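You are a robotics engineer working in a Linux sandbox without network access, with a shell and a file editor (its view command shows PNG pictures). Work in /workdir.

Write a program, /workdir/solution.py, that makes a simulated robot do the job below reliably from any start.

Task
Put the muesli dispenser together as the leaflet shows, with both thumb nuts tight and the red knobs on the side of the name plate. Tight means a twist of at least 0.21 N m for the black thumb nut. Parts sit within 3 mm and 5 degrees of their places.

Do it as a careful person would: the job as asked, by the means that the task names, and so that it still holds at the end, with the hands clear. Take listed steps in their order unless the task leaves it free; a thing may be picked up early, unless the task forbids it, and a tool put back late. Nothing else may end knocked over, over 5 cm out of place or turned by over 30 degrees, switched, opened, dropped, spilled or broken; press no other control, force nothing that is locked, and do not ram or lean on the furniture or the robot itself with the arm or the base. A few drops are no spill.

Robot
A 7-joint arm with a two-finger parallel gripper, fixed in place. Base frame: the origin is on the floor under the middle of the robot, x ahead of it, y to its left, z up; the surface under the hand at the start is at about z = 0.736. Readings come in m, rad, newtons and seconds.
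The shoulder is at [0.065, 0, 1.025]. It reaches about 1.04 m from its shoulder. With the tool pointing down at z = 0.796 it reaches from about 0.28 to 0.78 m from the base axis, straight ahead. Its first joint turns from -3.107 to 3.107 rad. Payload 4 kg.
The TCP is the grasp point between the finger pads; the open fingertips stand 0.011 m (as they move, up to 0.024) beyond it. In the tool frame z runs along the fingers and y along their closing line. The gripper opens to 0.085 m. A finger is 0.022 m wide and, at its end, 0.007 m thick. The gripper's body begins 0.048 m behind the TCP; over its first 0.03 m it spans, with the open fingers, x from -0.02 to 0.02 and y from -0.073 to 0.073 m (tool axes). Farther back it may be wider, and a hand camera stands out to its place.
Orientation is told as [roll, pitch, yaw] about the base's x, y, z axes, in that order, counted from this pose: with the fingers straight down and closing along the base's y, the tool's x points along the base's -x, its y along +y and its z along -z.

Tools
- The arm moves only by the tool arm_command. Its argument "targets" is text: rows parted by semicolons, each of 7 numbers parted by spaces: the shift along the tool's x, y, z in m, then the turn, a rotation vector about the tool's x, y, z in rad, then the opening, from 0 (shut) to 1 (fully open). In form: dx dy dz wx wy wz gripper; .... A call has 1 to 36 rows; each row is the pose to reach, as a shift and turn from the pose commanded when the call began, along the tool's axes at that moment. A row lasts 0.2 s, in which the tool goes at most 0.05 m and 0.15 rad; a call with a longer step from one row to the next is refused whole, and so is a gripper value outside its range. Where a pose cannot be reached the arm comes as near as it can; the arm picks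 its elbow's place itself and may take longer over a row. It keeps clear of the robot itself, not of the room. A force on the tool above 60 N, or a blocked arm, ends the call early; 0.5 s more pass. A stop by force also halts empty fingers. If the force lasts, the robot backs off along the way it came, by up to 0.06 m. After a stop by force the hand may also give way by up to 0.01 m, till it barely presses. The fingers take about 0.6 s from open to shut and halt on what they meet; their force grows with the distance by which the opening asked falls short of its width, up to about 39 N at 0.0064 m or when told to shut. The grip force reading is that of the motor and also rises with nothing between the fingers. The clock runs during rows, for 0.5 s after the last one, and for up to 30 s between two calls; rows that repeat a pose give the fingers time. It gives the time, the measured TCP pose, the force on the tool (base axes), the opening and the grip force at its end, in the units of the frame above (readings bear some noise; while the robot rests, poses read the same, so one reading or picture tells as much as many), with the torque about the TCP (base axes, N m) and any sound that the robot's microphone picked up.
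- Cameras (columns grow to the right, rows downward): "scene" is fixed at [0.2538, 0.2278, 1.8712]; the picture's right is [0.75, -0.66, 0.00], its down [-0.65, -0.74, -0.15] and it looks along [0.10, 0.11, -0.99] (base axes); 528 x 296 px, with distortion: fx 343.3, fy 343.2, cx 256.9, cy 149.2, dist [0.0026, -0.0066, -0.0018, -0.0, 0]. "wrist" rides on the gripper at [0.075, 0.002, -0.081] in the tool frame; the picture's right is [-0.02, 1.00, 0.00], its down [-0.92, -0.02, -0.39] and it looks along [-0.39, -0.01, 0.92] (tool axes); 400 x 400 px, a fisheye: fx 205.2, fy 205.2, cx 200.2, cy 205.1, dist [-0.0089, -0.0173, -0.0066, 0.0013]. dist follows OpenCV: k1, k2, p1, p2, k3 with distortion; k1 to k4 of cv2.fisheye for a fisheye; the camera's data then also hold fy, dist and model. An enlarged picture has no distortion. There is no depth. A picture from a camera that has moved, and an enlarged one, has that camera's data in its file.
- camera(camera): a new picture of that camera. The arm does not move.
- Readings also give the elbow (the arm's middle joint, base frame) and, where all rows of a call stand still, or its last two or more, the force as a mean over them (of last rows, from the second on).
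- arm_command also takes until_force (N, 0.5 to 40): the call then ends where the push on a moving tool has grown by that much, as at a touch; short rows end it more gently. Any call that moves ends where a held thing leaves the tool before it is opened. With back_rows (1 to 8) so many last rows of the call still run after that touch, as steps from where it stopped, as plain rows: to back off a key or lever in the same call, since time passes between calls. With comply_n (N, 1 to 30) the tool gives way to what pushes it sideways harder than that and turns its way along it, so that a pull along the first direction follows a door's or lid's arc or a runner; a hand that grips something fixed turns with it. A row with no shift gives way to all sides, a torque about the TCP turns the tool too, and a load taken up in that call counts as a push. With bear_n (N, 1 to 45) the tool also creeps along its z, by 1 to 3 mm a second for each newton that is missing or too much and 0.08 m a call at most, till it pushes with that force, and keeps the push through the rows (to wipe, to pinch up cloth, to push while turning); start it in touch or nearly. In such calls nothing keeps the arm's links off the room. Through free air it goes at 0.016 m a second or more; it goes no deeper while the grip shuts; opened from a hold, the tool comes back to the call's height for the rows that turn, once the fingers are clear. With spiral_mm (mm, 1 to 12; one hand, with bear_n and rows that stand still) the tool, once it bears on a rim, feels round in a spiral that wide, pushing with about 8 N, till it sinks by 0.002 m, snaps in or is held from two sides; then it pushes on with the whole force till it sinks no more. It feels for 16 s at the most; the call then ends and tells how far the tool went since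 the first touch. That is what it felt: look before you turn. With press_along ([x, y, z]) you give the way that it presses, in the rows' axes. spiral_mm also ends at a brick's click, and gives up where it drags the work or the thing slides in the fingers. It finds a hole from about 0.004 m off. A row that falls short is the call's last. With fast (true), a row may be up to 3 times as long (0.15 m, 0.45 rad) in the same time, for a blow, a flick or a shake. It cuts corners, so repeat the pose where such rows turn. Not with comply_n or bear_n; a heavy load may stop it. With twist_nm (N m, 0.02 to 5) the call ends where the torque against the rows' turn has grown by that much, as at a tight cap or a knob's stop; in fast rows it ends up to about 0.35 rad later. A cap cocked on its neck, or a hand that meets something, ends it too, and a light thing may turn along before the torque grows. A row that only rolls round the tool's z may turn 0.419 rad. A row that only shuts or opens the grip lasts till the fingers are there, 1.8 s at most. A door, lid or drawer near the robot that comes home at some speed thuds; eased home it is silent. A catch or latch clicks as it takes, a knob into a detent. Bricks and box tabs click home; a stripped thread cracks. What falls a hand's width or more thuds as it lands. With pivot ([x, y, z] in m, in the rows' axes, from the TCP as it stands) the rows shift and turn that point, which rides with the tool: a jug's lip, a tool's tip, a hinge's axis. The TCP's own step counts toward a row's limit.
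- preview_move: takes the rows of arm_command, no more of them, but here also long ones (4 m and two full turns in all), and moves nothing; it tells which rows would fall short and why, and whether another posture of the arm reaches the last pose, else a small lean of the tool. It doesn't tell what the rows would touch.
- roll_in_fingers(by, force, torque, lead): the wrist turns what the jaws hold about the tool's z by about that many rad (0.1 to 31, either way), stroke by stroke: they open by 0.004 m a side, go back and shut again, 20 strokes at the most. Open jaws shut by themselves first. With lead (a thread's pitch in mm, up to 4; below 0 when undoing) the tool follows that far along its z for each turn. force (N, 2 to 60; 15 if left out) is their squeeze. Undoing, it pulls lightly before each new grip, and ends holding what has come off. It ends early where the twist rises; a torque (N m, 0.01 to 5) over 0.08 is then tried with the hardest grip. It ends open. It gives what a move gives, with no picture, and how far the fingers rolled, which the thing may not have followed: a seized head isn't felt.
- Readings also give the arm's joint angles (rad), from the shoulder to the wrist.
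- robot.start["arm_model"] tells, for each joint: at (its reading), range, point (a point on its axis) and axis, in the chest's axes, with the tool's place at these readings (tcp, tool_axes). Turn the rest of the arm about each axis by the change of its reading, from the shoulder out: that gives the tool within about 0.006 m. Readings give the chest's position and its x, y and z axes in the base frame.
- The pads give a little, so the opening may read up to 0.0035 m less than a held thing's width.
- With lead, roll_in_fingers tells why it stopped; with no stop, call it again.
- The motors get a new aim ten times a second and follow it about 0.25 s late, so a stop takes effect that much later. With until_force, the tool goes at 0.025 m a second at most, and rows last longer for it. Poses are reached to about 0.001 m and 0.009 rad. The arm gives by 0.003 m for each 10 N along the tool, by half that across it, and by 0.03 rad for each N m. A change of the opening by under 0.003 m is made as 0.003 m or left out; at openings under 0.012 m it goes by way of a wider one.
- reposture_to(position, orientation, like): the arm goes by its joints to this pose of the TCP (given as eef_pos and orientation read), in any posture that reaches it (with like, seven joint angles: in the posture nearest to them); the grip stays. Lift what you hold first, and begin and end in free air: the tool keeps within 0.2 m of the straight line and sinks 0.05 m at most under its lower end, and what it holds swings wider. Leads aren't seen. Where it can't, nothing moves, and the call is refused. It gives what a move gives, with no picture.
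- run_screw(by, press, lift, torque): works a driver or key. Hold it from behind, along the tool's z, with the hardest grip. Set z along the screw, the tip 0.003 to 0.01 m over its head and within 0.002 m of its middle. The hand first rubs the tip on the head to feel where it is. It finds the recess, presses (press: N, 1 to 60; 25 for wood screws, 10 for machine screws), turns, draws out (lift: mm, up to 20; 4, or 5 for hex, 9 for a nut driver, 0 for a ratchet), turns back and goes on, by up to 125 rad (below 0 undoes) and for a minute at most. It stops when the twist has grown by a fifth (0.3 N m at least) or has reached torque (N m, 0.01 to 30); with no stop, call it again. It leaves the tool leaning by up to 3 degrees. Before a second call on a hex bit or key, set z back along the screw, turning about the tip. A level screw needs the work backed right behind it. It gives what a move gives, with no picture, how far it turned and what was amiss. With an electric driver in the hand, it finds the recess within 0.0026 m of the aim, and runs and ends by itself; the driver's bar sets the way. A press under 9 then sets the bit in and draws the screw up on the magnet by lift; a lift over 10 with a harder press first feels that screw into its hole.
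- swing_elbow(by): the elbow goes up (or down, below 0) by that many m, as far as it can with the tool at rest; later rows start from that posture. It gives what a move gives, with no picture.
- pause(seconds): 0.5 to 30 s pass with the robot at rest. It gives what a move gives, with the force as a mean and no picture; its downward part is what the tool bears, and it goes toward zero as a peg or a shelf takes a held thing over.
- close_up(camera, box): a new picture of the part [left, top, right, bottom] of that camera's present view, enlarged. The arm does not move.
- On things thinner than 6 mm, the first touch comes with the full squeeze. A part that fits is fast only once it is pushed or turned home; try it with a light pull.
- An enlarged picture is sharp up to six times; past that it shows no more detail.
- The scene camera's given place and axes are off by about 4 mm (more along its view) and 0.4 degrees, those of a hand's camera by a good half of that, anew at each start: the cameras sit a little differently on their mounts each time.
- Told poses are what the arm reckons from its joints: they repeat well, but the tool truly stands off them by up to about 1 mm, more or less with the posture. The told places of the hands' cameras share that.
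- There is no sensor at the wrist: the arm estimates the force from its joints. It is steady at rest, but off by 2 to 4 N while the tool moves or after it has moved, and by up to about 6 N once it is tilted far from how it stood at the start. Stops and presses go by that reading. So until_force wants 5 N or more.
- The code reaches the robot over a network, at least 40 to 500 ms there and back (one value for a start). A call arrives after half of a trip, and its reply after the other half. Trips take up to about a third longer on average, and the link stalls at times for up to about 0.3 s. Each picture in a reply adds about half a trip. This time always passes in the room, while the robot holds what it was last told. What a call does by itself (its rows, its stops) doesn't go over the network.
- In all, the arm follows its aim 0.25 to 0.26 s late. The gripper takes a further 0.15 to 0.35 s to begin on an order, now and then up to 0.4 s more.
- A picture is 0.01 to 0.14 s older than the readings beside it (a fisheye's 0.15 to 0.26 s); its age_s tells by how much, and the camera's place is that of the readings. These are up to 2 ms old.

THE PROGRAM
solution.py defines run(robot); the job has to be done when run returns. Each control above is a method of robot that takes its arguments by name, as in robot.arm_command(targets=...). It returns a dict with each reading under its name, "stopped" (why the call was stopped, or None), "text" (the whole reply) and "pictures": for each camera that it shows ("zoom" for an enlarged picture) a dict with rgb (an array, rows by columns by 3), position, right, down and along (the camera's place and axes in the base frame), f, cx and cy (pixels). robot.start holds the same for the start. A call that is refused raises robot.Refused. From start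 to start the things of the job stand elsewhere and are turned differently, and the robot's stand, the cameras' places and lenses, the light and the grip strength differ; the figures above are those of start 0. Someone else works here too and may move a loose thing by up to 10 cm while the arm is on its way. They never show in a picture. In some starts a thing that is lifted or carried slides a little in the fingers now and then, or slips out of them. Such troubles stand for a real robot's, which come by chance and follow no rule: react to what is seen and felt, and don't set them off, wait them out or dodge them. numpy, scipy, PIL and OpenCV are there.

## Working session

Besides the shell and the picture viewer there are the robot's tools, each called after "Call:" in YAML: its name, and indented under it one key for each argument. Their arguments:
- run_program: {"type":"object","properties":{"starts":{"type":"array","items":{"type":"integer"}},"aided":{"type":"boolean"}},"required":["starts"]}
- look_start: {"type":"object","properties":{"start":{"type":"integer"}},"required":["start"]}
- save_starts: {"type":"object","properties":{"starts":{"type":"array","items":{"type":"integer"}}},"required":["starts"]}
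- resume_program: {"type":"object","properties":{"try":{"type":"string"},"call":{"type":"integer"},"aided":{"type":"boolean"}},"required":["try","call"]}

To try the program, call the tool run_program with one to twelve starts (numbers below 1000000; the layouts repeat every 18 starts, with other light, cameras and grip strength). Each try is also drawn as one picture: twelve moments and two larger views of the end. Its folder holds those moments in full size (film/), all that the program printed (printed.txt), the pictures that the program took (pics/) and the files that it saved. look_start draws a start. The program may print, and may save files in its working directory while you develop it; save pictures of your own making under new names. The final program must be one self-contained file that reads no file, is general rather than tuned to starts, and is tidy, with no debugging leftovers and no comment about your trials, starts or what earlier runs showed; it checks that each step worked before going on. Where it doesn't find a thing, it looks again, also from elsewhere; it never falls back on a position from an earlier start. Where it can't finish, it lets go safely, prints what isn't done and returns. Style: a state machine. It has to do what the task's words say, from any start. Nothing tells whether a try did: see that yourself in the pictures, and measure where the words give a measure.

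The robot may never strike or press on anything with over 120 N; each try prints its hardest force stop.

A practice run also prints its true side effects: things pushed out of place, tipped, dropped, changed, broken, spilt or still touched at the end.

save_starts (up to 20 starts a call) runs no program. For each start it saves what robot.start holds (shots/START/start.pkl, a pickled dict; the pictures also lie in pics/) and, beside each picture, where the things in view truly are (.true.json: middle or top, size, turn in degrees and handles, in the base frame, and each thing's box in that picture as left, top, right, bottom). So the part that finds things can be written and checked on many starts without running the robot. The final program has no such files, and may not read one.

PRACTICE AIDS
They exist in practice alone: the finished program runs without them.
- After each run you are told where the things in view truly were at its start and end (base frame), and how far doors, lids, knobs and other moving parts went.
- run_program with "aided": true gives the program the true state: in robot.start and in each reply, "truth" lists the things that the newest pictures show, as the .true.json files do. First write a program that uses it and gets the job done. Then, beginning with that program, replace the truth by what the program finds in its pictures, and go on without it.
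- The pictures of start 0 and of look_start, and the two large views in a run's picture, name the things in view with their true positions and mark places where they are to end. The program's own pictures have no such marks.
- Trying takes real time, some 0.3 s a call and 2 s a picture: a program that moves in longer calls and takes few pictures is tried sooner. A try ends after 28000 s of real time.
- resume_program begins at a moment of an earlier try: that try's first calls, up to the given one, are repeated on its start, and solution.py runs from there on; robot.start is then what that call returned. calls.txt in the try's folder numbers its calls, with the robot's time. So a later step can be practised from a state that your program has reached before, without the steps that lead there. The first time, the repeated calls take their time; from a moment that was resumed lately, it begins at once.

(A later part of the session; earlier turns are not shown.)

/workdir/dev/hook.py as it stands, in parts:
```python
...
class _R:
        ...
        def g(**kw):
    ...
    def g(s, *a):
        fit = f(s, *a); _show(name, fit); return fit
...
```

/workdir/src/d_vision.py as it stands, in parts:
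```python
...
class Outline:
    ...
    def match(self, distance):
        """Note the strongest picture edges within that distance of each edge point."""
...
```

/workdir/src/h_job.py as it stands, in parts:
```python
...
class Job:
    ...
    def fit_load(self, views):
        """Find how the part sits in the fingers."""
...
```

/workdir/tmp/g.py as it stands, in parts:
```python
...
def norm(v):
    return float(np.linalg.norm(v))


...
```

```bash
cd /workdir && cat > dev/slid.py <<'EOF'
import re,glob,sys,numpy as np
rows=[]
for f in sorted(sum([glob.glob(f'/workdir/runs/{p}/log.txt') for p in sys.argv[1:]],[])):
    st=''
    for l in open(f):
        if l.startswith('=='): st=l.split()[1]
        if l.startswith('  grip'): g=l.split('polar')[0].split('cost')[1]
        m=re.match(r'\s+fit_load(\d+) (\w+) (\S+) moved \[(.*?)\] \[(.*?)\] (.*)',l)
        if m:
            d=np.array(m.group(4).split(),float); r=np.array(m.group(5).split(),float)
            t=re.match(r'true \[(.*?)\]',m.group(6)); e=np.linalg.norm(np.array(t.group(1).split(),float)) if t else 0
            if (np.linalg.norm(d)>(9 if m.group(2)=='hopper' else 4 if m.group(2)=='grate' else 2.2) or np.linalg.norm(r)>5 or 3.5<e<50) and float(g.split()[0])<0.35: rows.append((m.group(2),f.split('/')[-2].replace('start',''),st,m.group(1),m.group(3),d,r,m.group(6)))
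for r in sorted(rows,key=lambda r:r[:2]): print(*r)
EOF
python3 dev/slid.py '016*' '018*' '019*' '020*' '022*' | tr -s ' ' | cut -c1-150
```

```text
chute 016_108 align 74 0.78/578 [ 0.2 -0.8 -1.7] [ 0.4 -0.1 -0. ] true [0.5 1.6 3.4] tilt 0/0.2 yaw -0.2 
chute 016_108 align 76 0.93/578 [ 0.2 -0.2 2.4] [ 0.1 -0.1 -0. ] true [0.1 0.7 1.4] tilt 0/0.2 yaw -0.3 SLID
chute 016_111 align 84 0.92/556 [-7.9 -0.2 -4.2] [-0.2 5.8 0.1] true [-0.5 0.4 0.1] tilt 0/0.6 yaw 0.3 SLID
chute 016_114 insert 79 0.65/600 [-0.2 -1.6 0.4] [-0.7 0.1 -0. ] true [1.2 0.3 3.5] tilt 0/0.7 yaw -0.3 
chute 016_114 align 81 0.62/600 [-0.3 -1.5 0.4] [-0.6 0.1 -0. ] true [1.1 0.1 3.4] tilt 1/0.1 yaw 0.2 
chute 016_114 insert 85 0.65/604 [-0.3 -1.7 0.4] [-0.8 0.1 -0. ] true [1.7 0.6 3.5] tilt 0/0.6 yaw -0.1 
chute 016_114 align 89 0.62/602 [-0.3 -1.5 0.5] [-0.6 0.1 -0. ] true [2. 0.8 2.9] tilt 1/0.2 yaw -0.2 
chute 016_114 insert 91 0.65/607 [-0.2 -1.8 0.4] [-0.9 0.1 -0. ] true [1. 0.7 3.6] tilt 0/0.6 yaw -0.2 
chute 016_114 align 93 0.65/600 [-0.2 -1.6 0.4] [-0.7 0.1 -0. ] true [1.4 0.5 3.2] tilt 0/0.4 yaw -0.2 
chute 016_114 align 95 0.64/602 [-0.3 -1.5 0.4] [-0.7 0.2 -0.1] true [1.4 0.2 3.6] tilt 1/0.2 yaw -0.3 
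chute 016_114 insert 97 0.67/604 [-0.2 -1.6 0.4] [-0.7 0.1 -0. ] true [1.2 0.3 3.3] tilt 0/0.3 yaw -0.1 
chute 016_114 align 101 0.62/604 [-0.2 -1.6 0.5] [-0.7 0.1 -0. ] true [1.1 0.5 3.3] tilt 0/0.2 yaw -0.1 
chute 016_114 insert 103 0.65/606 [-0.2 -1.9 0.4] [-0.9 0.1 -0. ] true [0.9 0.6 3.7] tilt 0/0.5 yaw -0.1 
chute 016_114 insert 109 0.66/605 [-0.2 -1.7 0.4] [-0.8 0.1 -0. ] true [0.7 0.2 3.5] tilt 0/0.4 yaw -0.1 
chute 016_114 insert 115 0.64/606 [-0.2 -1.9 0.4] [-0.9 0.1 -0. ] true [1.3 0.7 3.4] tilt 0/0.8 yaw -0.1 
chute 016_114 align 117 0.64/605 [-0.2 -1.8 0.4] [-0.9 0.1 -0.1] true [1.7 0.6 3.3] tilt 0/0.4 yaw -0.2 
chute 016_114 align 119 0.63/600 [-0.2 -1.6 0.4] [-0.7 0.1 -0.1] true [1.5 0.5 3.2] tilt 1/0.3 yaw -0.2 
chute 016_114 align 123 0.65/600 [-0.3 -1.6 0.4] [-0.7 0.2 -0.1] true [1.8 1. 3.1] tilt 1/0.1 yaw -0.2 
chute 016_114 align 129 0.66/599 [-0.3 -1.4 0.4] [-0.5 0.1 -0. ] true [1.6 0.1 3.2] tilt 1/0.2 yaw -0.2 
chute 016_114 align 135 0.66/598 [-0.3 -1.3 0.4] [-0.5 0.2 -0.1] true [1.2 0.4 3.4] tilt 1/0.3 yaw -0.2 
chute 016_114 align 137 0.74/587 [-0.1 -2.1 -6.7] [-1.5 -0. 0.1] true [ 0.7 0.9 -0.7] tilt 0/0.8 yaw -0.1 SLID
chute 018_139 align 83 0.97/561 [ 0.5 -0.2 -4.3] [ 0.2 -0. 0. ] true [ 0.5 0.3 -0.5] tilt 0/0.1 yaw -0.3 
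chute 018_139 align 85 0.98/560 [ 0.5 -0.3 -4.3] [ 0.2 -0.1 0. ] true [ 0.7 0.8 -0.7] tilt 0/0.1 yaw -0.3 
chute 018_139 insert 87 0.97/524 [ 0.5 -0.5 -4.2] [ 0.1 -0.1 0. ] true [ 1.3 0.1 -0.1] tilt 0/0.2 yaw 0.2 
chute 019_150 set_down 88 0.85/416 [-0.2 0.3 -1.2] [ 0.1 -0.1 -0.2] true [-1.3 0.6 -3.3] tilt 0/0.3 yaw -0.3 
chute 019_150 lift 91 0.87/578 [ 0.7 0.1 -0.3] [ 0. -0.2 -0.1] true [-1.8 -1.1 -2.8] tilt 0/0.2 yaw -0.3 
chute 019_150 insert 96 0.88/530 [ 0.6 -0.4 -2.1] [-0. -0.1 -0.1] true [-0.4 -0.2 -0.9] tilt 0/0.1 yaw 0.5 
chute 019_150 lift 107 0.79/550 [-0.2 0.6 -0.8] [ 0.3 -0.1 -0.1] true [-0.9 -0. -3.5] tilt 0/0.4 yaw -0.4 
chute 020_165 set_down 85 0.93/741 [-0.2 -6.3 -0.4] [-3.6 0.1 0.1] true [ 0.4 -0. -1. ] tilt 4/3.5 yaw 0.1 
chute 022_162 set_down 124 0.77/647 [ 0.3 -4.3 0.2] [-2.9 0. 0.1] true [-0.1 -1. -1.2] tilt 87/86.9 yaw 0.4 
chute 022_189 lift 94 0.96/564 [-0.3 0.6 -5. ] [0.2 0. 0. ] true [ 0.8 -0.7 1.2] tilt 0/0.1 yaw 0.0 
chute 022_189 insert 104 0.93/524 [ 0.2 -1.3 -2.4] [-0.6 0. -0. ] true [ 0.2 -0.1 0.6] tilt 0/0.3 yaw 0.3 
chute 022_192 lift 84 0.85/564 [-0.1 0.2 -3.5] [-0.3 -0.1 -0. ] true [-0.5 -0.4 0.9] tilt 0/0.3 yaw -0.5 
chute 022_196 lift 82 0.84/574 [-0. -4.9 0.1] [-4.2 0. 0. ] true [0.9 0.4 0.1] tilt 0/0.3 yaw -0.3 
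deck 016_108 align 25 0.81/316 [ 0. -0.3 -3.6] [-0.1 0.2 0.1] true [0.1 1.1 1.8] tilt 1/0.7 yaw 0.1 
deck 016_108 align 27 0.81/314 [ 0. -0.4 -3.6] [-0.3 0.2 0.1] true [0.2 0.9 1.2] tilt 0/0.6 yaw -0.4 
deck 016_108 align 29 0.79/315 [ 0. -0.4 -3.4] [-0.2 0.1 0.1] true [0. 0.3 1.6] tilt 1/0.5 yaw 0.1 
deck 016_108 insert 31 0.85/302 [-0.8 -0.3 -1.9] [-0.1 6. -0. ] true [0.2 0.6 1.8] tilt 0/0.2 yaw 0.1 SLID
deck 018_135 align 27 0.83/309 [-0. 0.2 -2.7] [-0.2 -0.2 0. ] true [0. 0.1 0.6] tilt 1/0.5 yaw -0.1 
deck 018_135 align 29 0.83/311 [-0.1 0.2 -2.7] [-0.1 -0.2 0. ] true [-0.7 0.7 1. ] tilt 0/0.2 yaw -0.2 
deck 018_135 align 31 0.83/311 [-0.1 0.2 -2.7] [-0.1 -0.2 0. ] true [-0.1 0. 0.1] tilt 0/0.2 yaw 0.3 
deck 018_135 insert 33 0.79/297 [-0.1 0.2 -2.6] [-0.1 -0.3 0. ] true [-0.1 0.3 0.9] tilt 0/0.3 yaw 0.4 
deck 019_148 align 31 0.91/305 [ 0.2 -0.3 -2.4] [-0.1 0.2 -0.1] true [ 0.4 0.6 -0.7] tilt 0/0.3 yaw 0.3 
deck 019_148 align 33 0.91/304 [ 0.2 -0.3 -2.2] [-0.2 0.2 -0.1] true [-0.1 0.3 0.2] tilt 1/0.3 yaw 0.3 
deck 019_148 insert 35 0.89/291 [ 0.3 -0.2 -2.3] [-0.1 0.2 -0.2] true [-0.4 0.4 -0.5] tilt 0/0.2 yaw 0.3 
grate 016_111 align 29 0.86/663 [ 0.4 -2.5 -3.7] [-6.4 -0.7 -0.3] true [-0.2 0.1 -0.4] tilt 1/1.0 yaw -0.6 SLID
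grate 018_143 align 20 0.88/537 [-0.1 3.9 -1. ] [ 4.1 0.3 -0.4] true [-0.3 0.2 -0.7] tilt 4/4.0 yaw -0.6 
grate 019_150 lift 19 0.86/676 [-0.7 -0.1 -3.1] [ 2.6 -0.8 -0.3] true [-1.7 0.3 -5.2] tilt 0/3.4 yaw 0.3 
grate 019_150 lift 25 0.82/690 [-0.2 0.7 -0.7] [ 0. -0.1 -0.3] true [-1.1 -0.4 -3.6] tilt 4/4.1 yaw -0.0 
grate 019_150 align 26 0.81/687 [-0.3 0.5 -1. ] [ 0.2 0.1 -0.4] true [-1.3 -0.6 -4.1] tilt 0/0.2 yaw -0.1 
grate 019_150 set_down 30 0.82/687 [-0.4 0.4 -0.8] [ 0.1 0.1 -0.5] true [-0.6 -0.7 -4.1] tilt 4/3.5 yaw -0.2 
grate 019_150 align 34 0.81/689 [-0.1 0.9 -1.9] [ 0.4 -0.2 0.5] true [-0.9 -1.6 -3.6] tilt 1/0.7 yaw 0.5 
grate 020_170 align 26 0.85/695 [ 0.7 0.7 -4. ] [ 1.7 -1.3 0.4] true [-2.1 -1.1 0.2] tilt 1/0.6 yaw 0.1 
grate 020_170 insert 28 0.92/694 [ 0.8 0.3 -4.5] [ 1.7 -0.6 0.1] true [-1.9 -0.4 0.3] tilt 1/1.0 yaw -0.1 
hopper 016_109 align 132 0.80/240 [-3.9 1.1 -4.9] [0.4 0.7 0.2] true [ 2.5 -4.4 -1.6] tilt 1/4.1 yaw -2.4 SLID
hopper 016_109 align 134 0.79/248 [-0.4 0.5 -0.1] [0.2 0.2 0.1] true [ 2.5 -4.3 -2.4] tilt 4/0.2 yaw -2.1 
hopper 016_109 align 136 0.79/246 [-0.4 0.6 -0.1] [0.3 0.2 0.1] true [ 2. -4.5 -2.8] tilt 4/0.4 yaw -2.6 
hopper 016_109 align 138 0.80/246 [-0.3 0.6 -0.1] [0.3 0.2 0.1] true [ 2.3 -4.1 -3.1] tilt 3/0.3 yaw -2.6 
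hopper 016_109 insert 140 0.80/248 [-0.2 0.2 0.1] [0.1 0.1 0. ] true [ 2.2 -4. -2.6] tilt 3/0.6 yaw -2.2 
hopper 016_109 align 142 0.82/249 [-0.3 0.1 0.1] [0. 0.1 0. ] true [ 1.9 -4.7 -2.7] tilt 3/0.4 yaw -2.2 
hopper 016_109 align 144 0.80/249 [-0.3 0.3 0. ] [0.1 0.2 0.1] true [ 3. -4.7 -2.2] tilt 3/0.3 yaw -2.2 
hopper 016_109 align 146 0.79/248 [-0.4 0.4 -0. ] [0.2 0.2 0.1] true [ 2. -4.8 -2.7] tilt 4/0.3 yaw -2.2 
hopper 016_109 insert 148 0.83/248 [ 0.3 -0.2 0.3] [-0.1 -0.1 -0.1] true [ 2.4 -3.8 -2.3] tilt 3/1.2 yaw -2.8 
hopper 016_109 align 150 0.84/246 [-0.2 -0.2 0.3] [-0.1 0.2 -0. ] true [ 2.3 -4.1 -2.4] tilt 4/1.2 yaw -2.8 
hopper 016_109 align 152 0.80/249 [0.4 0.1 0.1] [ 0. -0.2 -0. ] true [ 2.8 -4.1 -2.2] tilt 4/0.5 yaw -2.7 
hopper 016_109 align 154 0.62/255 [-0.7 0.2 0.1] [0. 0.4 0. ] true [ 2.3 -4.2 -2.2] tilt 4/0.8 yaw -2.2 
hopper 016_109 align 156 0.78/249 [ 0. 0.4 -0. ] [0.2 0. 0.1] true [ 2.8 -4.2 -2.3] tilt 4/0.5 yaw -2.5 
hopper 016_109 insert 158 0.80/248 [0.3 0.2 0.1] [ 0.1 -0.1 0. ] true [ 2.7 -5. -2.6] tilt 4/0.6 yaw -2.6 
hopper 016_109 align 160 0.81/249 [0. 0.2 0.1] [0.1 0. 0. ] true [ 1.9 -4.6 -2.7] tilt 3/0.7 yaw -2.6 
hopper 016_109 align 162 0.81/249 [ 0.2 0.4 -0. ] [ 0.2 -0. 0.1] true [ 2.6 -4.5 -3.1] tilt 4/0.2 yaw -2.5 
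hopper 016_109 align 164 0.79/246 [ 0.2 0.5 -0. ] [ 0.2 -0. 0.1] true [ 2.7 -4.6 -2.6] tilt 4/0.1 yaw -2.5 
hopper 016_109 align 166 0.78/248 [-0.1 0.5 -0. ] [0.3 0.1 0.1] true [ 1.9 -4.7 -2.9] tilt 4/0.6 yaw -2.0 
hopper 016_109 align 168 0.77/247 [ 0.2 0.5 -0. ] [ 0.3 -0. 0.1] true [ 2.5 -4. -2.8] tilt 4/0.2 yaw -1.9 
hopper 016_109 insert 170 0.83/248 [ 0.4 -0. 0.3] [-0. -0.1 -0. ] true [ 2.4 -4.9 -2.3] tilt 3/0.7 yaw -2.5 
hopper 016_109 align 172 0.83/248 [-0.1 -0. 0.3] [-0. 0.1 -0. ] true [ 2.3 -5.1 -3. ] tilt 3/0.5 yaw -2.5 
hopper 016_109 align 174 0.80/249 [0.3 0.2 0.1] [ 0.1 -0.1 0. ] true [ 2. -4. -2.2] tilt 3/0.5 yaw -2.5 
hopper 016_109 align 176 0.80/249 [0.4 0.4 0. ] [ 0.2 -0.1 0.1] true [ 2.3 -3.9 -2.5] tilt 4/0.1 yaw -2.4 
hopper 016_109 insert 178 0.79/249 [0.5 0.2 0.1] [ 0.1 -0.2 0. ] true [ 2.1 -4.7 -2.8] tilt 4/0.3 yaw -2.4 
hopper 016_109 align 180 0.80/249 [0.2 0.3 0.1] [ 0.1 -0. 0.1] true [ 2.3 -4.4 -2.6] tilt 4/0.5 yaw -2.4 
hopper 016_109 align 182 0.79/249 [0.4 0.4 0. ] [ 0.2 -0.1 0.1] true [ 2.6 -4.2 -3. ] tilt 3/0.3 yaw -2.3 
hopper 016_109 insert 184 0.82/249 [ 0.4 -0.1 0.3] [-0.1 -0.1 -0. ] true [ 2.7 -4.3 -2.3] tilt 3/0.6 yaw -2.4 
hopper 016_109 align 186 0.83/248 [ 0.5 -0.1 0.3] [-0.1 -0.2 -0.1] true [ 2.3 -4.6 -3.2] tilt 3/0.7 yaw -2.5 
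hopper 016_109 align 188 0.79/250 [1.1 0.1 0.2] [ 0. -0.4 -0. ] true [ 2.4 -4. -2.1] tilt 4/0.3 yaw -2.4 
hopper 016_109 align 190 0.80/248 [0.2 0.3 0. ] [ 0.1 -0. 0.1] true [ 2. -4.9 -2.7] tilt 4/0.7 yaw -2.3 
hopper 016_109 align 192 0.78/249 [ 0.2 0.4 -0. ] [ 0.2 -0. 0.1] true [ 2.8 -4.6 -2.4] tilt 4/0.3 yaw -2.3 
hopper 016_109 insert 194 0.79/248 [0.4 0.2 0.1] [ 0.1 -0.1 0. ] true [ 2.6 -4.1 -2.8] tilt 3/0.4 yaw -2.4 
hopper 016_109 align 196 0.79/248 [-0.1 0.4 0.1] [0.2 0.1 0.1] true [ 2.3 -4.6 -3. ] tilt 4/0.1 yaw -2.3 
hopper 016_109 align 198 0.77/249 [0.3 0.4 0. ] [ 0.2 -0.1 0.1] true [ 2.6 -4.7 -2.3] tilt 4/0.1 yaw -2.3 
hopper 016_109 align 200 0.79/247 [ 0.3 0.4 -0. ] [ 0.2 -0.1 0.1] true [ 1.9 -4.7 -2.3] tilt 4/0.1 yaw -1.8 
hopper 016_109 insert 202 0.82/248 [ 0.6 -0.1 0.3] [-0.1 -0.2 -0. ] true [ 2.1 -4.1 -2.3] tilt 4/0.6 yaw -2.4 
hopper 016_109 align 204 0.83/248 [ 0.7 -0.1 0.3] [-0.1 -0.2 -0.1] true [ 1.9 -4.6 -2.2] tilt 3/0.6 yaw -2.5 
hopper 016_109 align 206 0.81/249 [0.8 0.2 0.2] [ 0.1 -0.3 -0. ] true [ 2.8 -4.8 -3.2] tilt 4/0.1 yaw -2.4 
hopper 016_109 align 208 0.78/247 [0.6 0.4 0. ] [ 0.2 -0.2 0.1] true [ 2.2 -4.9 -2.2] tilt 4/0.2 yaw -2.3 
hopper 016_109 align 210 0.82/251 [0.1 0.5 0. ] [0.3 0. 0.1] true [ 2.4 -4. -2.6] tilt 4/0.4 yaw -2.3 
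hopper 016_109 align 212 0.81/248 [ 0.7 0.5 -0. ] [ 0.3 -0.3 0.1] true [ 2.1 -4.3 -2.6] tilt 4/0.6 yaw -1.8 
hopper 016_109 insert 214 0.78/249 [0.9 0. 0.2] [-0. -0.4 -0.1] true [ 2.1 -5. -2.4] tilt 3/0.8 yaw -2.5 
hopper 016_109 align 216 0.80/248 [0.5 0. 0.2] [ 0. -0.2 -0. ] true [ 2. -4.9 -3. ] tilt 3/0.6 yaw -2.4 
hopper 016_109 align 218 0.78/249 [0.9 0.2 0.1] [ 0.1 -0.3 0. ] true [ 2. -4.2 -2.9] tilt 4/0.1 yaw -2.4 
hopper 016_109 insert 220 0.80/249 [0.7 0.2 0.2] [ 0.1 -0.3 0. ] true [ 2.5 -4.5 -2.6] tilt 4/0.3 yaw -2.4 
hopper 016_109 align 222 0.79/248 [0.3 0.3 0.1] [ 0.1 -0.1 0.1] true [ 2.1 -4.7 -2.2] tilt 4/0.3 yaw -2.3 
hopper 016_109 align 224 0.77/249 [0.7 0.4 0. ] [ 0.2 -0.3 0.1] true [ 2.3 -4.4 -3.1] tilt 4/0.4 yaw -2.3 
hopper 016_109 align 226 0.80/247 [0.6 0.5 0. ] [ 0.2 -0.2 0.1] true [ 2.1 -4.4 -2.7] tilt 4/0.4 yaw -2.3 
hopper 016_109 align 228 0.78/251 [1.2 0.3 0. ] [ 0.1 -0.5 0. ] true [ 2.8 -4.7 -2.7] tilt 3/0.4 yaw -2.8 
hopper 016_109 insert 230 0.79/249 [0.9 0.2 0.1] [ 0.1 -0.3 -0. ] true [ 2. -4.9 -2.9] tilt 4/0.2 yaw -2.3 
hopper 016_109 align 232 0.79/248 [0.5 0.2 0.1] [ 0.1 -0.2 0. ] true [ 2. -4.2 -2.5] tilt 4/0.5 yaw -2.3 
hopper 016_109 align 234 0.80/249 [0.8 0.3 0. ] [ 0.2 -0.3 0. ] true [ 2.5 -4.5 -2.4] tilt 4/0.2 yaw -2.3 
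hopper 016_109 insert 236 0.79/249 [1. 0.2 0.1] [ 0.1 -0.4 0. ] true [ 2.4 -4.7 -3.1] tilt 4/0.6 yaw -2.3 
hopper 016_109 align 238 0.79/248 [0.8 0.2 0.1] [ 0.1 -0.3 0. ] true [ 2.2 -4.8 -2.6] tilt 4/0.5 yaw -2.3 
hopper 016_109 align 240 0.80/251 [0.6 0.5 0. ] [ 0.3 -0.2 0.1] true [ 2.5 -4.3 -2.5] tilt 4/0.5 yaw -2.2 
hopper 016_109 align 242 0.80/246 [0.9 0.4 0. ] [ 0.2 -0.3 0.1] true [ 1.9 -4.3 -3. ] tilt 3/0.3 yaw -2.7 
hopper 016_109 insert 244 0.83/248 [ 1.8 -0.8 0.8] [-0.4 -0.7 -0.2] true [ 2.4 -4.8 -2.3] tilt 3/1.4 yaw -2.8 
hopper 016_109 set_down 246 0.85/254 [3.2 0.5 0.1] [ 0.3 -1.4 -0. ] true [-2.1 -5. -2.1] tilt 4/1.3 yaw -2.8 
hopper 016_111 lift 129 0.86/272 [ 0.1 1.6 -5. ] [ 0.8 -0.3 0.2] true [ 0.7 -4.4 -2.9] tilt 1/5.0 yaw 6.7 SLID
hopper 016_111 align 130 0.73/287 [ 0.5 -0.1 0.1] [-0.1 -0.2 -0. ] true [ 2.6 -3.7 -3.7] tilt 4/0.5 yaw 7.0 
hopper 016_111 align 132 0.66/357 [5.1 0.3 0.2] [ 0. -2.3 -0.2] true [ 4.1 -1.9 -3.7] tilt 4/2.1 yaw 6.9 
hopper 016_111 align 134 0.63/385 [ 6.1 1.6 -0.1] [ 0.7 -2.7 0. ] true [ 4.6 -1.3 -4. ] tilt 5/0.7 yaw 7.3 
hopper 016_111 align 136 0.71/339 [5.1 0.3 0.1] [ 0.1 -2.3 -0.2] true [ 4.3 -2.2 -4.4] tilt 5/0.5 yaw 7.2 
hopper 016_111 align 138 0.73/283 [ 0.8 -0.2 0.2] [-0.2 -0.3 -0.1] true [ 2.6 -3.8 -3.3] tilt 4/2.0 yaw 7.3 
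hopper 016_111 align 140 0.73/303 [ 1.3 -0.1 0.1] [-0.1 -0.5 -0.1] true [ 3.2 -3. -3.3] tilt 4/0.5 yaw 6.9 
hopper 016_111 insert 142 0.67/484 [11.6 3.2 -0.5] [ 1.4 -5. 0. ] true [ 2.4 -2.2 -2.8] tilt 6/5.0 yaw -7.0 
hopper 016_111 align 144 0.67/480 [11.8 3.5 -0.5] [ 1.5 -5.1 0. ] true [ 2.8 -2.3 -2.3] tilt 6/4.8 yaw -7.0 
hopper 016_111 align 146 0.69/513 [-3.9 9.7 0.8] [4.5 2.5 1.7] true [ 0.6 0.6 -0.6] tilt 2/2.8 yaw -4.8 SLID
hopper 016_111 insert 161 0.77/411 [-11.9 1.3 1. ] [ 0.4 7.3 -0.1] true [ 0.1 0.5 -1.1] tilt 1/0.4 yaw -3.2 SLID
hopper 016_112 align 122 0.81/264 [ 7.7 -1.3 -0.8] [-0.8 -2.1 0.8] true [-1.3 2.7 -2.8] tilt 4/0.4 yaw -4.2 
hopper 016_112 align 130 0.82/265 [ 8.4 -1.5 -0.6] [-0.8 -2.4 0.8] true [-1.3 2.6 -2.1] tilt 4/0.3 yaw -4.0 
hopper 016_112 align 132 0.84/264 [ 7.6 -1.4 -0.7] [-0.8 -2. 0.8] true [-1.1 2.8 -2.7] tilt 4/0.6 yaw -3.5 
hopper 016_112 align 134 0.82/262 [ 8. -1.4 -0.7] [-0.8 -2.2 0.8] true [-0.9 2.3 -3.4] tilt 4/0.2 yaw -4.0 
hopper 016_112 insert 136 0.82/264 [ 6.9 -1.5 -0.7] [-0.8 -1.7 0.8] true [-1.1 1.9 -2.9] tilt 4/0.8 yaw -4.0 
hopper 016_112 align 138 0.80/261 [ 7.4 -1.6 -0.6] [-0.9 -1.9 0.8] true [-0.6 2.6 -2.9] tilt 4/0.6 yaw -4.0 
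hopper 016_112 insert 142 0.80/250 [ 6.7 -3.6 0.8] [-1.8 -1.7 1.3] true [-1.5 2.1 -2.8] tilt 6/2.2 yaw -2.7 
hopper 016_112 align 144 0.82/275 [ 7. -1.7 -0.6] [-0.9 -1.8 0.9] true [-0.8 2.8 -2.9] tilt 5/1.5 yaw -4.1 
hopper 016_112 align 146 0.83/263 [ 6.7 -1.6 -0.7] [-0.9 -1.6 0.8] true [-0.8 2.7 -2.9] tilt 5/0.7 yaw -4.2 
hopper 016_112 insert 150 0.79/262 [ 6.2 -1.7 -0.6] [-0.9 -1.4 0.8] true [-1.3 2.8 -2.9] tilt 4/0.2 yaw -3.9 
hopper 016_112 align 152 0.80/261 [ 6.3 -1.7 -0.6] [-0.9 -1.4 0.8] true [-0.7 2.7 -2.5] tilt 4/0.1 yaw -3.9 
hopper 016_112 align 154 0.79/262 [ 6.5 -1.6 -0.7] [-0.9 -1.5 0.8] true [-0.8 2.2 -2.8] tilt 4/0.2 yaw -3.9 
hopper 016_112 insert 158 0.79/261 [ 6. -1.8 -0.6] [-1. -1.3 0.8] true [-0.6 2.2 -2.7] tilt 4/0.5 yaw -3.7 
hopper 016_112 align 160 0.80/262 [ 6. -1.7 -0.6] [-0.9 -1.2 0.8] true [-0.9 1.9 -3.1] tilt 4/0.4 yaw -3.7 
hopper 016_112 align 162 0.80/261 [ 6.2 -1.7 -0.6] [-1. -1.4 0.8] true [-1.1 2.6 -2.9] tilt 4/0.1 yaw -3.7 
hopper 016_112 insert 164 0.79/261 [ 6.2 -1.9 -0.5] [-1. -1.4 0.8] true [-0.9 2.9 -2.5] tilt 4/0.2 yaw -3.6 
hopper 016_112 align 166 0.79/262 [ 6.4 -1.8 -0.6] [-1. -1.5 0.8] true [-1. 2.8 -3. ] tilt 4/0.2 yaw -3.7 
hopper 016_112 align 168 0.81/261 [ 6.1 -1.7 -0.6] [-0.9 -1.3 0.8] true [-1.2 2.1 -2.8] tilt 4/0.1 yaw -4.2 
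< truncated lines 142-212 >
...pper 016_114 align 322 0.81/267 [-1.2 -0.1 0.1] [-0. 0.6 0.1] true [-0.1 2.2 -3.9] tilt 3/1.8 yaw -0.7 
hopper 016_114 align 324 0.82/261 [-1.1 -0.1 0.1] [-0.1 0.6 0.1] true [ 0. 2. -3.5] tilt 3/0.3 yaw -0.7 
hopper 016_114 insert 326 0.88/266 [-0.7 -0.3 0.3] [-0.2 0.3 0.2] true [-0.4 2.7 -3.7] tilt 2/0.6 yaw -0.6 
hopper 016_114 set_down 328 0.67/267 [-1.8 0.1 0.4] [ 0.1 0.5 -0. ] true [ 2.1 1.1 -3.3] tilt 3/0.6 yaw -0.4 
hopper 016_116 align 118 0.67/529 [-0. 9.4 -4.5] [ 4.4 -0.2 -0.1] true [-0.1 -2.5 -1.9] tilt 0/2.3 yaw -5.7 SLID
hopper 016_116 insert 124 0.63/533 [-0. 2.6 -1.1] [ 1.2 -0.1 -0. ] true [-0.7 -1.2 -3.3] tilt 1/0.2 yaw -6.3 
hopper 016_116 lift 130 0.92/262 [ 3.6 -2.3 -1.2] [-1.3 0.9 1.2] true [-1.3 3. -1.3] tilt 2/1.9 yaw -3.6 
hopper 016_116 align 131 0.82/265 [ 5. -2.4 -1.3] [-1.3 0.3 1.3] true [-3.3 1.5 -0.9] tilt 1/0.5 yaw -3.9 
hopper 016_116 align 135 0.87/268 [ 4.6 -2.3 -1.2] [-1.2 0.4 1.2] true [-3.2 2.1 -1.4] tilt 2/0.4 yaw -3.5 
hopper 016_116 align 137 0.82/262 [ 5. -2.3 -1.2] [-1.2 0.2 1.2] true [-3. 1.7 -1.7] tilt 1/0.4 yaw -4.0 
hopper 016_116 align 141 0.85/267 [ 4.9 -2.4 -1.2] [-1.2 0.3 1.2] true [-2.7 2. -1.8] tilt 2/0.1 yaw -3.5 
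hopper 016_116 align 143 0.84/265 [ 5. -2.3 -1.2] [-1.2 0.2 1.2] true [-3.1 1.2 -1.7] tilt 2/0.0 yaw -3.5 
hopper 016_116 align 145 0.85/267 [ 4.7 -2.3 -1.3] [-1.2 0.4 1.2] true [-3.3 1.6 -1. ] tilt 1/0.2 yaw -4.0 
hopper 016_116 insert 147 0.84/261 [ 4.8 -2.5 -1.1] [-1.3 0.3 1.2] true [-2.8 2. -1.1] tilt 2/0.4 yaw -3.4 
hopper 016_116 align 155 0.89/263 [ 4.4 -2.1 -1.3] [-1.1 0.5 1.1] true [-3.1 1.6 -1.7] tilt 1/0.1 yaw -3.5 
hopper 018_131 lift 133 0.71/258 [-5.9 -4.8 0.5] [-2.3 0.8 -1.9] true [1.3 0. 4. ] tilt 85/90.4 yaw 0.7 
hopper 018_131 set_down 134 0.88/255 [-3.9 -3.9 -0.4] [-1.9 -0.1 -1.9] true [-0.5 3.4 -1.4] tilt 6/1.2 yaw 4.0 
hopper 018_131 lift 137 0.88/619 [-11.4 0.2 3.8] [-0.2 5.8 0.2] true [0.7 0.8 0.7] tilt 2/1.9 yaw 2.7 
hopper 018_131 align 138 0.87/621 [-11.5 -0. 3.6] [-0.2 5.9 0.2] true [-0.5 1.4 0.2] tilt 0/0.3 yaw 2.6 
hopper 018_131 align 140 0.90/620 [-11.4 0. 3.7] [-0.2 5.9 0.2] true [-0.2 1.4 -0.4] tilt 0/0.4 yaw 3.0 
hopper 018_131 align 142 0.89/620 [-11.4 -0. 3.7] [-0.3 5.8 0.1] true [-0.4 0.5 0.2] tilt 0/0.1 yaw 3.0 
hopper 018_131 align 144 0.90/621 [-11.4 -0. 3.7] [-0.2 5.8 0.1] true [-0.5 0.7 0.3] tilt 0/0.0 yaw 2.5 
hopper 018_131 insert 146 0.88/620 [-11.3 -0.2 3.6] [-0.3 5.8 0.2] true [ 0. 1.1 -0.6] tilt 0/0.1 yaw 2.0 
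hopper 019_150 set_down 177 0.86/352 [11. -1.3 1.9] [-1.3 -6.7 -3.2] true [ 0.2 -0.7 -1. ] tilt 6/6.8 yaw 0.6 
hopper 020_170 align 150 0.88/694 [-6.8 -0. 0.5] [-0.5 5.5 1.7] true [-1.4 -0.3 1.1] tilt 4/4.1 yaw -1.2 
hopper 022_162 lift 197 0.63/435 [-6.7 -1.3 -1.4] [-0.8 1.4 -0.9] true [ 2.8 -1.2 -5.1] tilt 2/2.0 yaw -7.1 
hopper 022_162 align 198 0.61/428 [-6.8 -0.4 -1.4] [-0.3 1.7 -0.8] true [ 2.5 0.1 -4.8] tilt 1/0.6 yaw -6.6 
hopper 022_162 align 200 0.62/429 [-7. -0.7 -0.2] [-0.4 2.9 -0.2] true [ 2.9 1.2 -3.4] tilt 1/1.1 yaw -6.4 
hopper 022_162 align 202 0.61/433 [-6.9 -0.6 -0.5] [-0.4 2.8 -0.1] true [ 3.2 1.1 -3.8] tilt 2/0.0 yaw -6.4 
hopper 022_162 set_down 211 0.86/635 [-9. 1. -1.] [ 0.2 3.8 -0.2] true [-0.8 -1.3 -1.8] tilt 4/3.8 yaw 3.6 
hopper 022_181 lift 191 0.85/317 [ 3.8 -7.2 -0.3] [-3.4 -4.6 -2.8] true [ 0.6 -0.8 -0.9] tilt 84/84.2 yaw -1.7 
hopper 022_181 set_down 192 0.91/335 [ 8.2 -3.5 -2.8] [-1.7 -6.6 -2.4] true [ 0.4 -1.4 -0.8] tilt 2/2.5 yaw 3.2 
hopper 022_185 set_down 135 0.92/579 [ 9.4 -1.8 0.9] [-1.2 -6.3 -0.9] true [-0.5 1.1 -0.3] tilt 3/3.5 yaw -3.3 
hopper 022_192 lift 158 0.90/299 [-2. -5.8 2.1] [-2.6 4.2 3.7] true [0.5 0.6 0.1] tilt 87/86.5 yaw 1.7 
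hopper 022_192 set_down 159 0.90/303 [-2.2 -4.6 1.5] [-2.1 4.1 3.5] true [-0.2 0.9 -0.9] tilt 1/0.6 yaw -2.2 
hopper 022_192 lift 162 0.83/654 [-13.7 0.9 0.8] [ 0.1 6. -0.3] true [ 0.1 -0.1 -0.1] tilt 0/0.2 yaw 0.5 
hopper 022_196 set_down 155 0.86/334 [-1.4 -1.5 -0.8] [-1.3 4.1 2.6] true [ 0.7 0.6 -0.3] tilt 1/0.4 yaw -1.0 
lid 018_131 align 153 0.92/380 [ 0. 0.3 -3.4] [ 0. 0.2 -0. ] true [-0.3 0.9 0.9] tilt 0/0.2 yaw -4.1 
lid 018_131 align 155 0.98/381 [ 0.1 0.2 -3.4] [-0. 0.2 -0. ] true [-0.1 0.1 0.2] tilt 0/0.4 yaw -4.1 
lid 018_131 insert 157 0.97/382 [ 0.1 0.2 -3.4] [-0. 0.2 -0. ] true [-0.4 0.2 0.6] tilt 0/0.3 yaw -4.6 
lid 018_131 align 164 0.96/382 [ 0.1 0.3 -4.5] [-0. 0.4 -0. ] true [0.2 1.2 0.9] tilt 0/0.1 yaw 3.1 
lid 018_131 align 166 0.84/369 [-0.5 0.3 -2.8] [0.1 5.3 0. ] true [1.4 1. 1.9] tilt 0/5.0 yaw 3.1 
lid 018_131 align 168 0.85/360 [-1. 0.3 -2.5] [0. 6.9 0. ] true [0.2 1. 2.8] tilt 6/1.3 yaw 3.0 
lid 018_131 insert 170 0.95/366 [-2.5 0.3 -4.3] [ 0.2 6.3 -0. ] true [ 0.3 0.8 -0. ] tilt 0/0.5 yaw 3.1 
lid 018_135 align 134 0.97/379 [ 0.5 -0.3 -7.6] [ 0.3 -0.5 -0. ] true [-0.7 0.1 0.3] tilt 1/0.4 yaw 3.4 
lid 019_153 align 150 0.95/370 [ 1.9 -0.2 0.5] [ 0. -5.9 0. ] true [-0.1 0.2 0.4] tilt 6/6.3 yaw -1.4 
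lid 019_153 set_down 156 0.94/340 [-2.2 0.1 0.2] [ 0.3 6. -0.1] true [-0.4 0. 0.4] tilt 3/2.9 yaw -2.2 
lid 020_163 lift 170 0.87/382 [-0. -0.2 -3.2] [-0. -0.2 -0. ] true [-0.2 0. 1.1] tilt 0/0.2 yaw -4.8 
lid 020_163 align 171 0.95/392 [ 0.1 -0.2 -7.3] [ 0.2 -0.4 -0.1] true [-0.6 0.4 0.4] tilt 0/0.3 yaw -4.0 
lid 022_181 lift 206 0.84/334 [-0.2 -0.1 -2.6] [-0.1 -0.1 -0. ] true [-1. -0.5 0.2] tilt 0/0.1 yaw 4.4 
lid 022_181 align 207 0.90/334 [-0.2 0. -2.5] [ 0. -0.1 0. ] true [-0.7 -0.2 -0.1] tilt 0/0.4 yaw 4.5 
lid 022_181 align 211 0.91/335 [-0.1 -0. -2.5] [-0. -0.2 -0. ] true [-1.2 -0.5 0.2] tilt 2/1.9 yaw 4.0 
lid 022_181 insert 213 0.95/334 [-0.1 -0. -2.6] [-0.1 -0.1 -0. ] true [-1.2 -0.8 -0.4] tilt 0/0.3 yaw 3.6 
nut 016_114 align 40 0.98/158 [ 0.1 -1.5 1.1] [-0.5 0. -0. ] true [-0.4 -1.2 -3.4] tilt 1/0.3 yaw -8.0 
nut 016_114 align 42 0.96/155 [ 0.1 -1.7 1. ] [-0.7 0.1 -0. ] true [-1. -1.1 -3.2] tilt 1/0.3 yaw -7.5 
nut 019_147 lift 60 0.95/186 [-0.1 -1.8 1.2] [-6.8 0.2 -0.1] true [ 0. -0.1 0.3] tilt 0/1.2 yaw 14.4 
nut 019_147 align 61 0.94/186 [-0. -1.7 1.1] [-6.7 0.2 -0.1] true [-0.8 -0.4 0.2] tilt 1/0.2 yaw 14.9 
nut 019_147 align 63 0.88/190 [ 0.1 -1.3 0.3] [-5.9 0.1 -0.1] true [-1.3 -0.4 -1. ] tilt 1/1.0 yaw 14.4 
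nut 020_163 align 55 0.90/196 [ 0.2 -4.2 -3.3] [-8.6 -0.8 -0.5] true [-1.6 -2. -2.8] tilt 1/8.8 yaw -6.3 
nut 020_163 align 57 0.92/202 [-0. -0.1 -0.1] [-0.1 -0.1 -0.1] true [-0.6 -2. -3.4] tilt 9/0.2 yaw -6.4 
nut 020_163 align 59 0.94/200 [-0. -0.2 0.7] [-0.3 -0.1 -0.1] true [-2. 1.4 -2.9] tilt 9/0.1 yaw -6.5 
nut 020_163 align 63 0.92/202 [-0. -0.2 0.8] [-0.3 -0.1 -0.1] true [-0.6 -2.3 -3.6] tilt 9/0.3 yaw -6.4 
nut 020_163 align 65 0.94/200 [-0. -0.2 1.6] [-0.4 -0.1 -0.1] true [-1.5 1.6 -3.8] tilt 9/0.0 yaw -6.7 
nut 020_163 align 67 0.92/185 [ 0.1 -3.4 1.6] [-1.6 -0.1 -0. ] true [-1.6 -2.9 -5.2] tilt 10/1.3 yaw -7.0 
nut 020_163 align 69 0.91/194 [ 0.1 -3.4 1.5] [-1.6 -0.1 -0. ] true [-1.1 -2.1 -5.7] tilt 11/0.1 yaw -7.0 
nut 022_181 align 96 0.94/196 [ 0.2 -4.5 -4.2] [-12.1 -0.4 0. ] true [-1.4 -3.6 -4.1] tilt 1/12.1 yaw -14.4 
nut 022_181 align 98 0.97/203 [ 0. 0. -0.2] [-0.1 -0. 0. ] true [-1.7 -2.7 -5.4] tilt 12/0.5 yaw 15.0 
nut 022_181 align 100 0.96/203 [-0. 0.1 -0.1] [-0.3 -0. 0. ] true [-2.3 1. -4.8] tilt 12/0.3 yaw 14.3 
nut 022_181 align 102 0.92/201 [-0. -0.1 -0. ] [-0. 0.1 0.1] true [-1.6 -2.4 -5.2] tilt 12/0.1 yaw 6.7 
nut 022_181 align 104 0.92/203 [ 0. -0.2 -0.2] [-0.3 0.1 0.1] true [-1.8 1.6 -4.9] tilt 12/0.3 yaw 6.8 
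nut 022_181 align 106 0.89/200 [-0.1 -0.2 -0.2] [-0. 0.1 0.1] true [-1.1 -2.7 -5.5] tilt 12/0.3 yaw 6.8 
nut 022_181 align 108 0.91/202 [-0.1 -0.2 -0.1] [-0.1 0.1 0.1] true [-1.4 -2.1 -5.1] tilt 12/0.2 yaw 6.8 
nut 022_181 align 110 0.93/201 [ 0. -0.2 -0.2] [-0.3 0.1 0.1] true [-2.1 1.1 -5.5] tilt 12/0.4 yaw 6.8 
nut 022_181 align 112 0.93/204 [ 0. -0.2 -0.1] [-0.1 0.1 0.1] true [-1.3 -2.4 -5.2] tilt 12/0.4 yaw 7.0 
nut 022_181 align 114 0.90/200 [-0.1 -0.2 0.1] [-0.2 0.1 0.1] true [-1.8 1.7 -5. ] tilt 12/0.1 yaw 6.4 
nut 022_181 align 116 0.96/186 [-0. -0.2 0.2] [-0.1 0.1 0.1] true [-2. -2.4 -4.3] tilt 12/0.0 yaw 7.1 
nut 022_187 lift 63 0.95/193 [ 0.1 -2.5 1. ] [-0.8 0.2 -0.2] true [0.6 0.2 0.3] tilt 1/0.7 yaw -6.3 
nut 022_187 align 64 0.93/188 [ 0.1 -2.6 1. ] [-1.1 0.2 -0.2] true [ 0.1 0.9 -0. ] tilt 1/0.3 yaw -5.9 
nut 022_187 align 66 0.96/187 [ 0.1 -2.6 0.9] [-1.1 0.2 -0.2] true [-0.2 0.1 -0.9] tilt 1/0.3 yaw -6.0 
nut 022_187 align 68 0.97/188 [ 0.1 -2.6 0.8] [-1.1 0.2 -0.2] true [ 0.5 0.5 -0.8] tilt 2/0.2 yaw -6.0 
nut 022_192 align 67 0.96/215 [ 0.6 3.1 -2.5] [10.3 -0.5 0.2] true [-2.2 -0.5 -3. ] tilt 0/9.8 yaw -14.3 
nut 022_192 align 69 0.96/216 [-0. 0.1 -0.1] [ 0.3 -0.1 0.1] true [-2.3 -0.5 -3.8] tilt 10/0.4 yaw -14.8 
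nut 022_192 align 73 0.96/216 [-0. 0.1 0.3] [ 0.4 -0.1 0.1] true [-1.7 -0.1 -3.5] tilt 10/0.2 yaw -14.2 
nut 022_192 align 77 0.96/216 [-0. -0.1 0.6] [ 0.3 -0.1 0. ] true [-1.7 -0.4 -3.3] tilt 9/0.5 yaw -14.8 
pan 016_114 align 3 0.87/123 [-1.1 0.7 -3.4] [ 3.5 0.3 -0.2] true [ 0.6 -0.2 1.1] tilt 1/3.6 yaw 0.2 
pan 016_114 align 5 0.87/121 [-1.1 0.7 -3.6] [ 3.5 0.3 -0.2] true [0.9 0.6 0.4] tilt 2/0.1 yaw -0.3 
pan 016_114 insert 7 0.87/99 [-1.3 0.9 -3.8] [ 4. 0.3 -0.1] true [ 0.4 -0.2 0.9] tilt 2/0.4 yaw -0.1 
pan 018_133 lift 2 0.51/129 [-9.1 -3. 2.5] [-2.3 -6.5 0.4] true [-98.5 28.3 3.3] tilt 1/7.2 yaw 0.6 
pan 018_133 align 3 0.31/138 [-6.5 1.7 -0.3] [ 1.3 2.6 -0.9] true [ 95.7 -35.6 -0.1] tilt 7/2.8 yaw -1.1 
pan 018_133 align 5 0.63/133 [-2.5 0.6 -2.5] [ 1.3 0.4 -0.1] true [ 95.2 -36.5 -15.5] tilt 4/1.7 yaw -1.2 
pan 018_133 set_down 8 0.58/166 [ 1.3 -3.8 0.8] [-3.5 -1.6 1.1] true [-98.9 33.6 -23.2] tilt 3/3.7 yaw 1.0 
pan 018_136 lift 2 0.85/155 [2.2 0.4 0.6] [-0.1 -0.2 0.3] true [-0.5 -0.5 0.7] tilt 0/0.2 yaw 0.7 
pan 018_138 insert 7 0.76/136 [ 2. -1. -2.1] [ 0.2 0.8 -0.9] true [-0.3 -0.9 -0.9] tilt 0/1.0 yaw -1.1 
pan 018_139 align 3 0.73/138 [-0.2 0.8 -6.1] [ 2.7 -0.1 -0. ] true [-0.1 0.9 1.6] tilt 2/3.1 yaw -0.1 
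pan 018_139 align 5 0.86/133 [-0.6 0.5 -7.8] [ 2.4 0.3 -0.1] true [0.6 1.1 0.2] tilt 1/0.6 yaw -0.5 
pan 018_142 insert 7 0.72/152 [-1.8 0.1 -0.1] [ 0.1 0.9 -0.1] true [ 0. -0. -14.2] tilt 1/0.5 yaw -0.4 
pan 019_144 lift 2 0.84/158 [ 2.5 0.4 -0. ] [ 0.4 -0.7 0.5] true [-0.2 -0.3 0.8] tilt 1/0.6 yaw 0.6 
pan 019_144 align 7 0.80/150 [-1.2 -1.1 3.7] [-2. -0.2 0.2] true [ 1.9 -0.6 -1.7] tilt 1/2.4 yaw 0.3 
pan 019_144 align 24 0.80/145 [-0.8 -0.9 3.7] [-1.9 0.9 0.1] true [ 1.3 -0.3 -1.3] tilt 0/2.4 yaw -0.4 
pan 019_144 align 37 0.80/146 [-0.6 -1. 3.7] [-2. 0.5 0.2] true [ 2. 0.2 -2.1] tilt 1/2.1 yaw 0.5 
pan 019_144 lift 64 0.78/147 [-1.5 -1. 3.8] [-1.9 0.4 0.1] true [ 1.7 0.1 -2.1] tilt 1/1.6 yaw -0.4 
pan 019_145 lift 2 0.83/187 [ 2.1 0.4 -1.3] [0.6 0.9 0.2] true [-0.6 0.3 0.1] tilt 0/0.1 yaw 0.3 
pan 019_153 align 3 0.86/121 [ 2.3 0.1 -0.5] [0.5 0.6 0.2] true [-0. -0.3 0.9] tilt 1/0.3 yaw -0.0 
pan 019_153 align 5 0.82/135 [ 2.2 0. -0.4] [0.3 0.7 0.1] true [0.7 0.4 1.4] tilt 1/0.4 yaw 0.4 
pan 020_163 align 3 0.84/123 [ 1.3 0.7 -3.5] [ 1.5 -0.2 0.1] true [0.4 0.5 1.9] tilt 1/1.3 yaw 0.5 
pan 020_165 lift 2 0.86/125 [-0.7 0.5 -4.1] [ 1.7 -0. -0.1] true [0. 0.7 0.3] tilt 2/1.9 yaw 0.1 
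pan 020_165 align 3 0.89/121 [-0.7 0.5 -4.4] [ 1.8 -0.2 0. ] true [ 1. -0.1 0.1] tilt 0/0.2 yaw -0.4 
pan 020_165 align 5 0.89/122 [-0.7 0.4 -4.6] [ 1.9 -0.2 0. ] true [ 0.5 -0. -0.1] tilt 0/0.4 yaw -0.4 
pan 020_165 insert 7 0.88/97 [-0.8 0.5 -5.1] [ 2. -0. 0.] true [ 0.4 0.8 -0. ] tilt 0/0.1 yaw 0.3 
pan 020_168 align 3 0.84/93 [-1.2 0.5 -2.5] [ 1.2 -0.9 -0.2] true [-0.1 0.7 2.3] tilt 1/1.7 yaw -0.2 
pan 020_168 align 5 0.98/94 [-1.1 0.7 -3.4] [ 1.6 0.1 -0.1] true [0.9 0.7 1.7] tilt 1/1.2 yaw 0.3 
pan 020_168 align 7 0.86/108 [-1.2 0.7 -3.4] [ 1.7 0.1 -0.1] true [0.5 0.4 2. ] tilt 0/0.3 yaw -0.3 
pan 020_168 insert 9 0.85/89 [-1. 0.7 -3.4] [ 1.7 0.2 -0.2] true [0.6 0.4 0.8] tilt 1/0.3 yaw 0.2 
pan 020_170 align 3 0.75/171 [ 0.2 0.2 -6.3] [ 2.2 0.1 -0.1] true [-0.6 0.5 1.2] tilt 2/2.4 yaw 0.2 
pan 020_174 insert 7 0.71/141 [ 1.4 -1.4 -1.8] [ 0.1 0.1 -0.1] true [-1.3 -1.4 -2.1] tilt 1/0.1 yaw -0.5 
pan 020_177 lift 5 0.89/120 [-2.1 0. 1. ] [-0.4 -0.3 -0.1] true [-0.1 0.3 1.8] tilt 0/0.4 yaw 0.1 
pan 022_192 align 3 0.84/174 [ 1.2 1.7 -6. ] [3.2 0.4 0.2] true [-0. -0.5 -1.1] tilt 6/3.2 yaw -0.3 
pan 022_196 lift 2 0.77/163 [-0.1 0.5 -1.7] [ 1. -1.8 -0.1] true [0.1 0.7 4. ] tilt 0/1.6 yaw -0.6 
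pan 022_196 align 3 0.81/122 [ 0.1 0.1 -3.4] [ 2.7 2.7 -0.5] true [0.8 0.1 2.4] tilt 2/5.1 yaw -0.8 
wheel 018_135 align 87 0.92/568 [-0.3 -0.3 -2.6] [-2.9 0.2 0.1] true [-1.1 0.8 0.8] tilt 2/1.4 yaw 0.1 
wheel 018_135 insert 89 0.93/520 [-0.3 -0.1 -2.4] [-2.4 0.1 0.2] true [-1.4 0.2 -0.3] tilt 0/0.9 yaw 0.2 
wheel 018_136 align 92 0.95/684 [-0.1 -0.1 -2.5] [-2.7 -0.2 0.1] true [-0.9 -0.5 0.4] tilt 4/2.9 yaw 0.2 
wheel 018_136 align 94 0.92/682 [-0.2 -0.1 -2.6] [-2.8 -0. 0.1] true [-0.7 -0.8 0.8] tilt 1/0.4 yaw -0.3 
wheel 018_136 insert 96 0.87/612 [-0.2 -0.3 -2.5] [-2.5 -0.1 0.1] true [-0.4 0.1 -0.1] tilt 0/0.5 yaw 0.2 
wheel 019_146 insert 106 0.73/620 [-0.9 -0.2 -2.2] [-2.3 -0.7 0.5] 
wheel 019_150 lift 120 0.93/690 [-0.2 -0.1 -0.8] [-0.9 0.1 -0. ] true [-1.8 0.7 -3. ] tilt 0/0.8 yaw 0.2 
wheel 020_165 lift 99 0.83/688 [ 0. -1.1 -2.6] [-2.1 0.7 -0. ] true [-0.2 -1.8 -2.3] tilt 0/2.3 yaw 0.4 
wheel 020_165 insert 106 0.70/620 [-0.4 -1.1 -2.1] [-2. -0.8 0.2] true [-2. 0.3 -1.1] tilt 1/1.8 yaw -0.2 
wheel 020_165 align 113 0.86/593 [ 0. -0. -5.9] [-5.5 0.5 -0. ] true [-0.2 0.5 -0.5] tilt 4/5.0 yaw -0.4 
wheel 020_165 align 115 0.88/604 [ 0. -0.1 -5.7] [-5.2 0.4 -0. ] true [-0.6 0.4 -0.8] tilt 1/0.5 yaw 0.1 
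wheel 020_165 insert 117 0.77/556 [-0.1 -0.2 -5.1] [-4.7 -0.6 0.1] true [-1.3 0.3 -0.5] tilt 1/1.0 yaw -0.4 
wheel 020_168 lift 94 0.96/682 [ 0.3 0.3 -3.3] [-3.2 0. -0.1] true [-1.3 0.5 0.2] tilt 4/3.2 yaw -0.0 
wheel 020_168 align 95 0.93/591 [ 0.4 0.2 -6.3] [-6.5 -0.1 -0.2] true [-0.9 -0.4 1.2] tilt 4/3.2 yaw 0.5 
wheel 020_168 align 97 0.93/589 [ 0.3 0. -6.9] [-7. 0.3 -0.1] true [-0.6 -0.7 0.8] tilt 0/0.4 yaw -0.1 
wheel 020_168 insert 99 0.93/529 [ 0.2 0.3 -6. ] [-5.5 -0. -0.1] true [-0.8 0.1 0.8] tilt 0/1.3 yaw -0.1 
wheel 020_170 align 105 0.89/686 [-0.5 0.9 -3.1] [-3.4 -0.4 0.2] true [-1.3 -0.5 2.1] tilt 5/3.1 yaw 0.7 
wheel 020_170 align 107 0.82/675 [-0.6 0.8 -3.7] [-4. -0.3 0.3] true [-0.7 0.1 1.4] tilt 2/0.5 yaw 0.2 
wheel 020_170 insert 109 0.89/618 [-0.7 0.7 -3.9] [-3.8 -0. 0.3] true [-1.2 -0.5 1.5] tilt 1/0.7 yaw 0.7 
wheel 020_177 insert 93 0.74/474 [-0.2 1.2 2.2] [ 1.6 -0.4 0.1] true [0.3 0.3 1.4] tilt 0/1.9 yaw 0.2 
wheel 020_178 insert 121 0.76/454 [0.2 0.2 2.2] [ 2. -0.4 -0.1] true [-0.2 -0.2 1.2] tilt 0/2.0 yaw 0.3 
wheel 022_162 align 152 0.89/678 [-0. 0.3 2.2] [ 1.6 -0.1 0. ] true [-0.3 -0.6 -1. ] tilt 180/1.2 yaw 0.1 
wheel 022_195 align 77 0.86/680 [-0.5 -0.3 -2.2] [-1.6 2.7 0.1] true [-1.5 -0.3 -2.1] tilt 0/2.8 yaw -0.2 
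wheel 022_195 align 88 0.87/655 [-0.7 -0.2 -2.2] [-2.1 -2.4 0.4] true [-1.8 0.3 -3. ] tilt 1/2.8 yaw 0.1 
```

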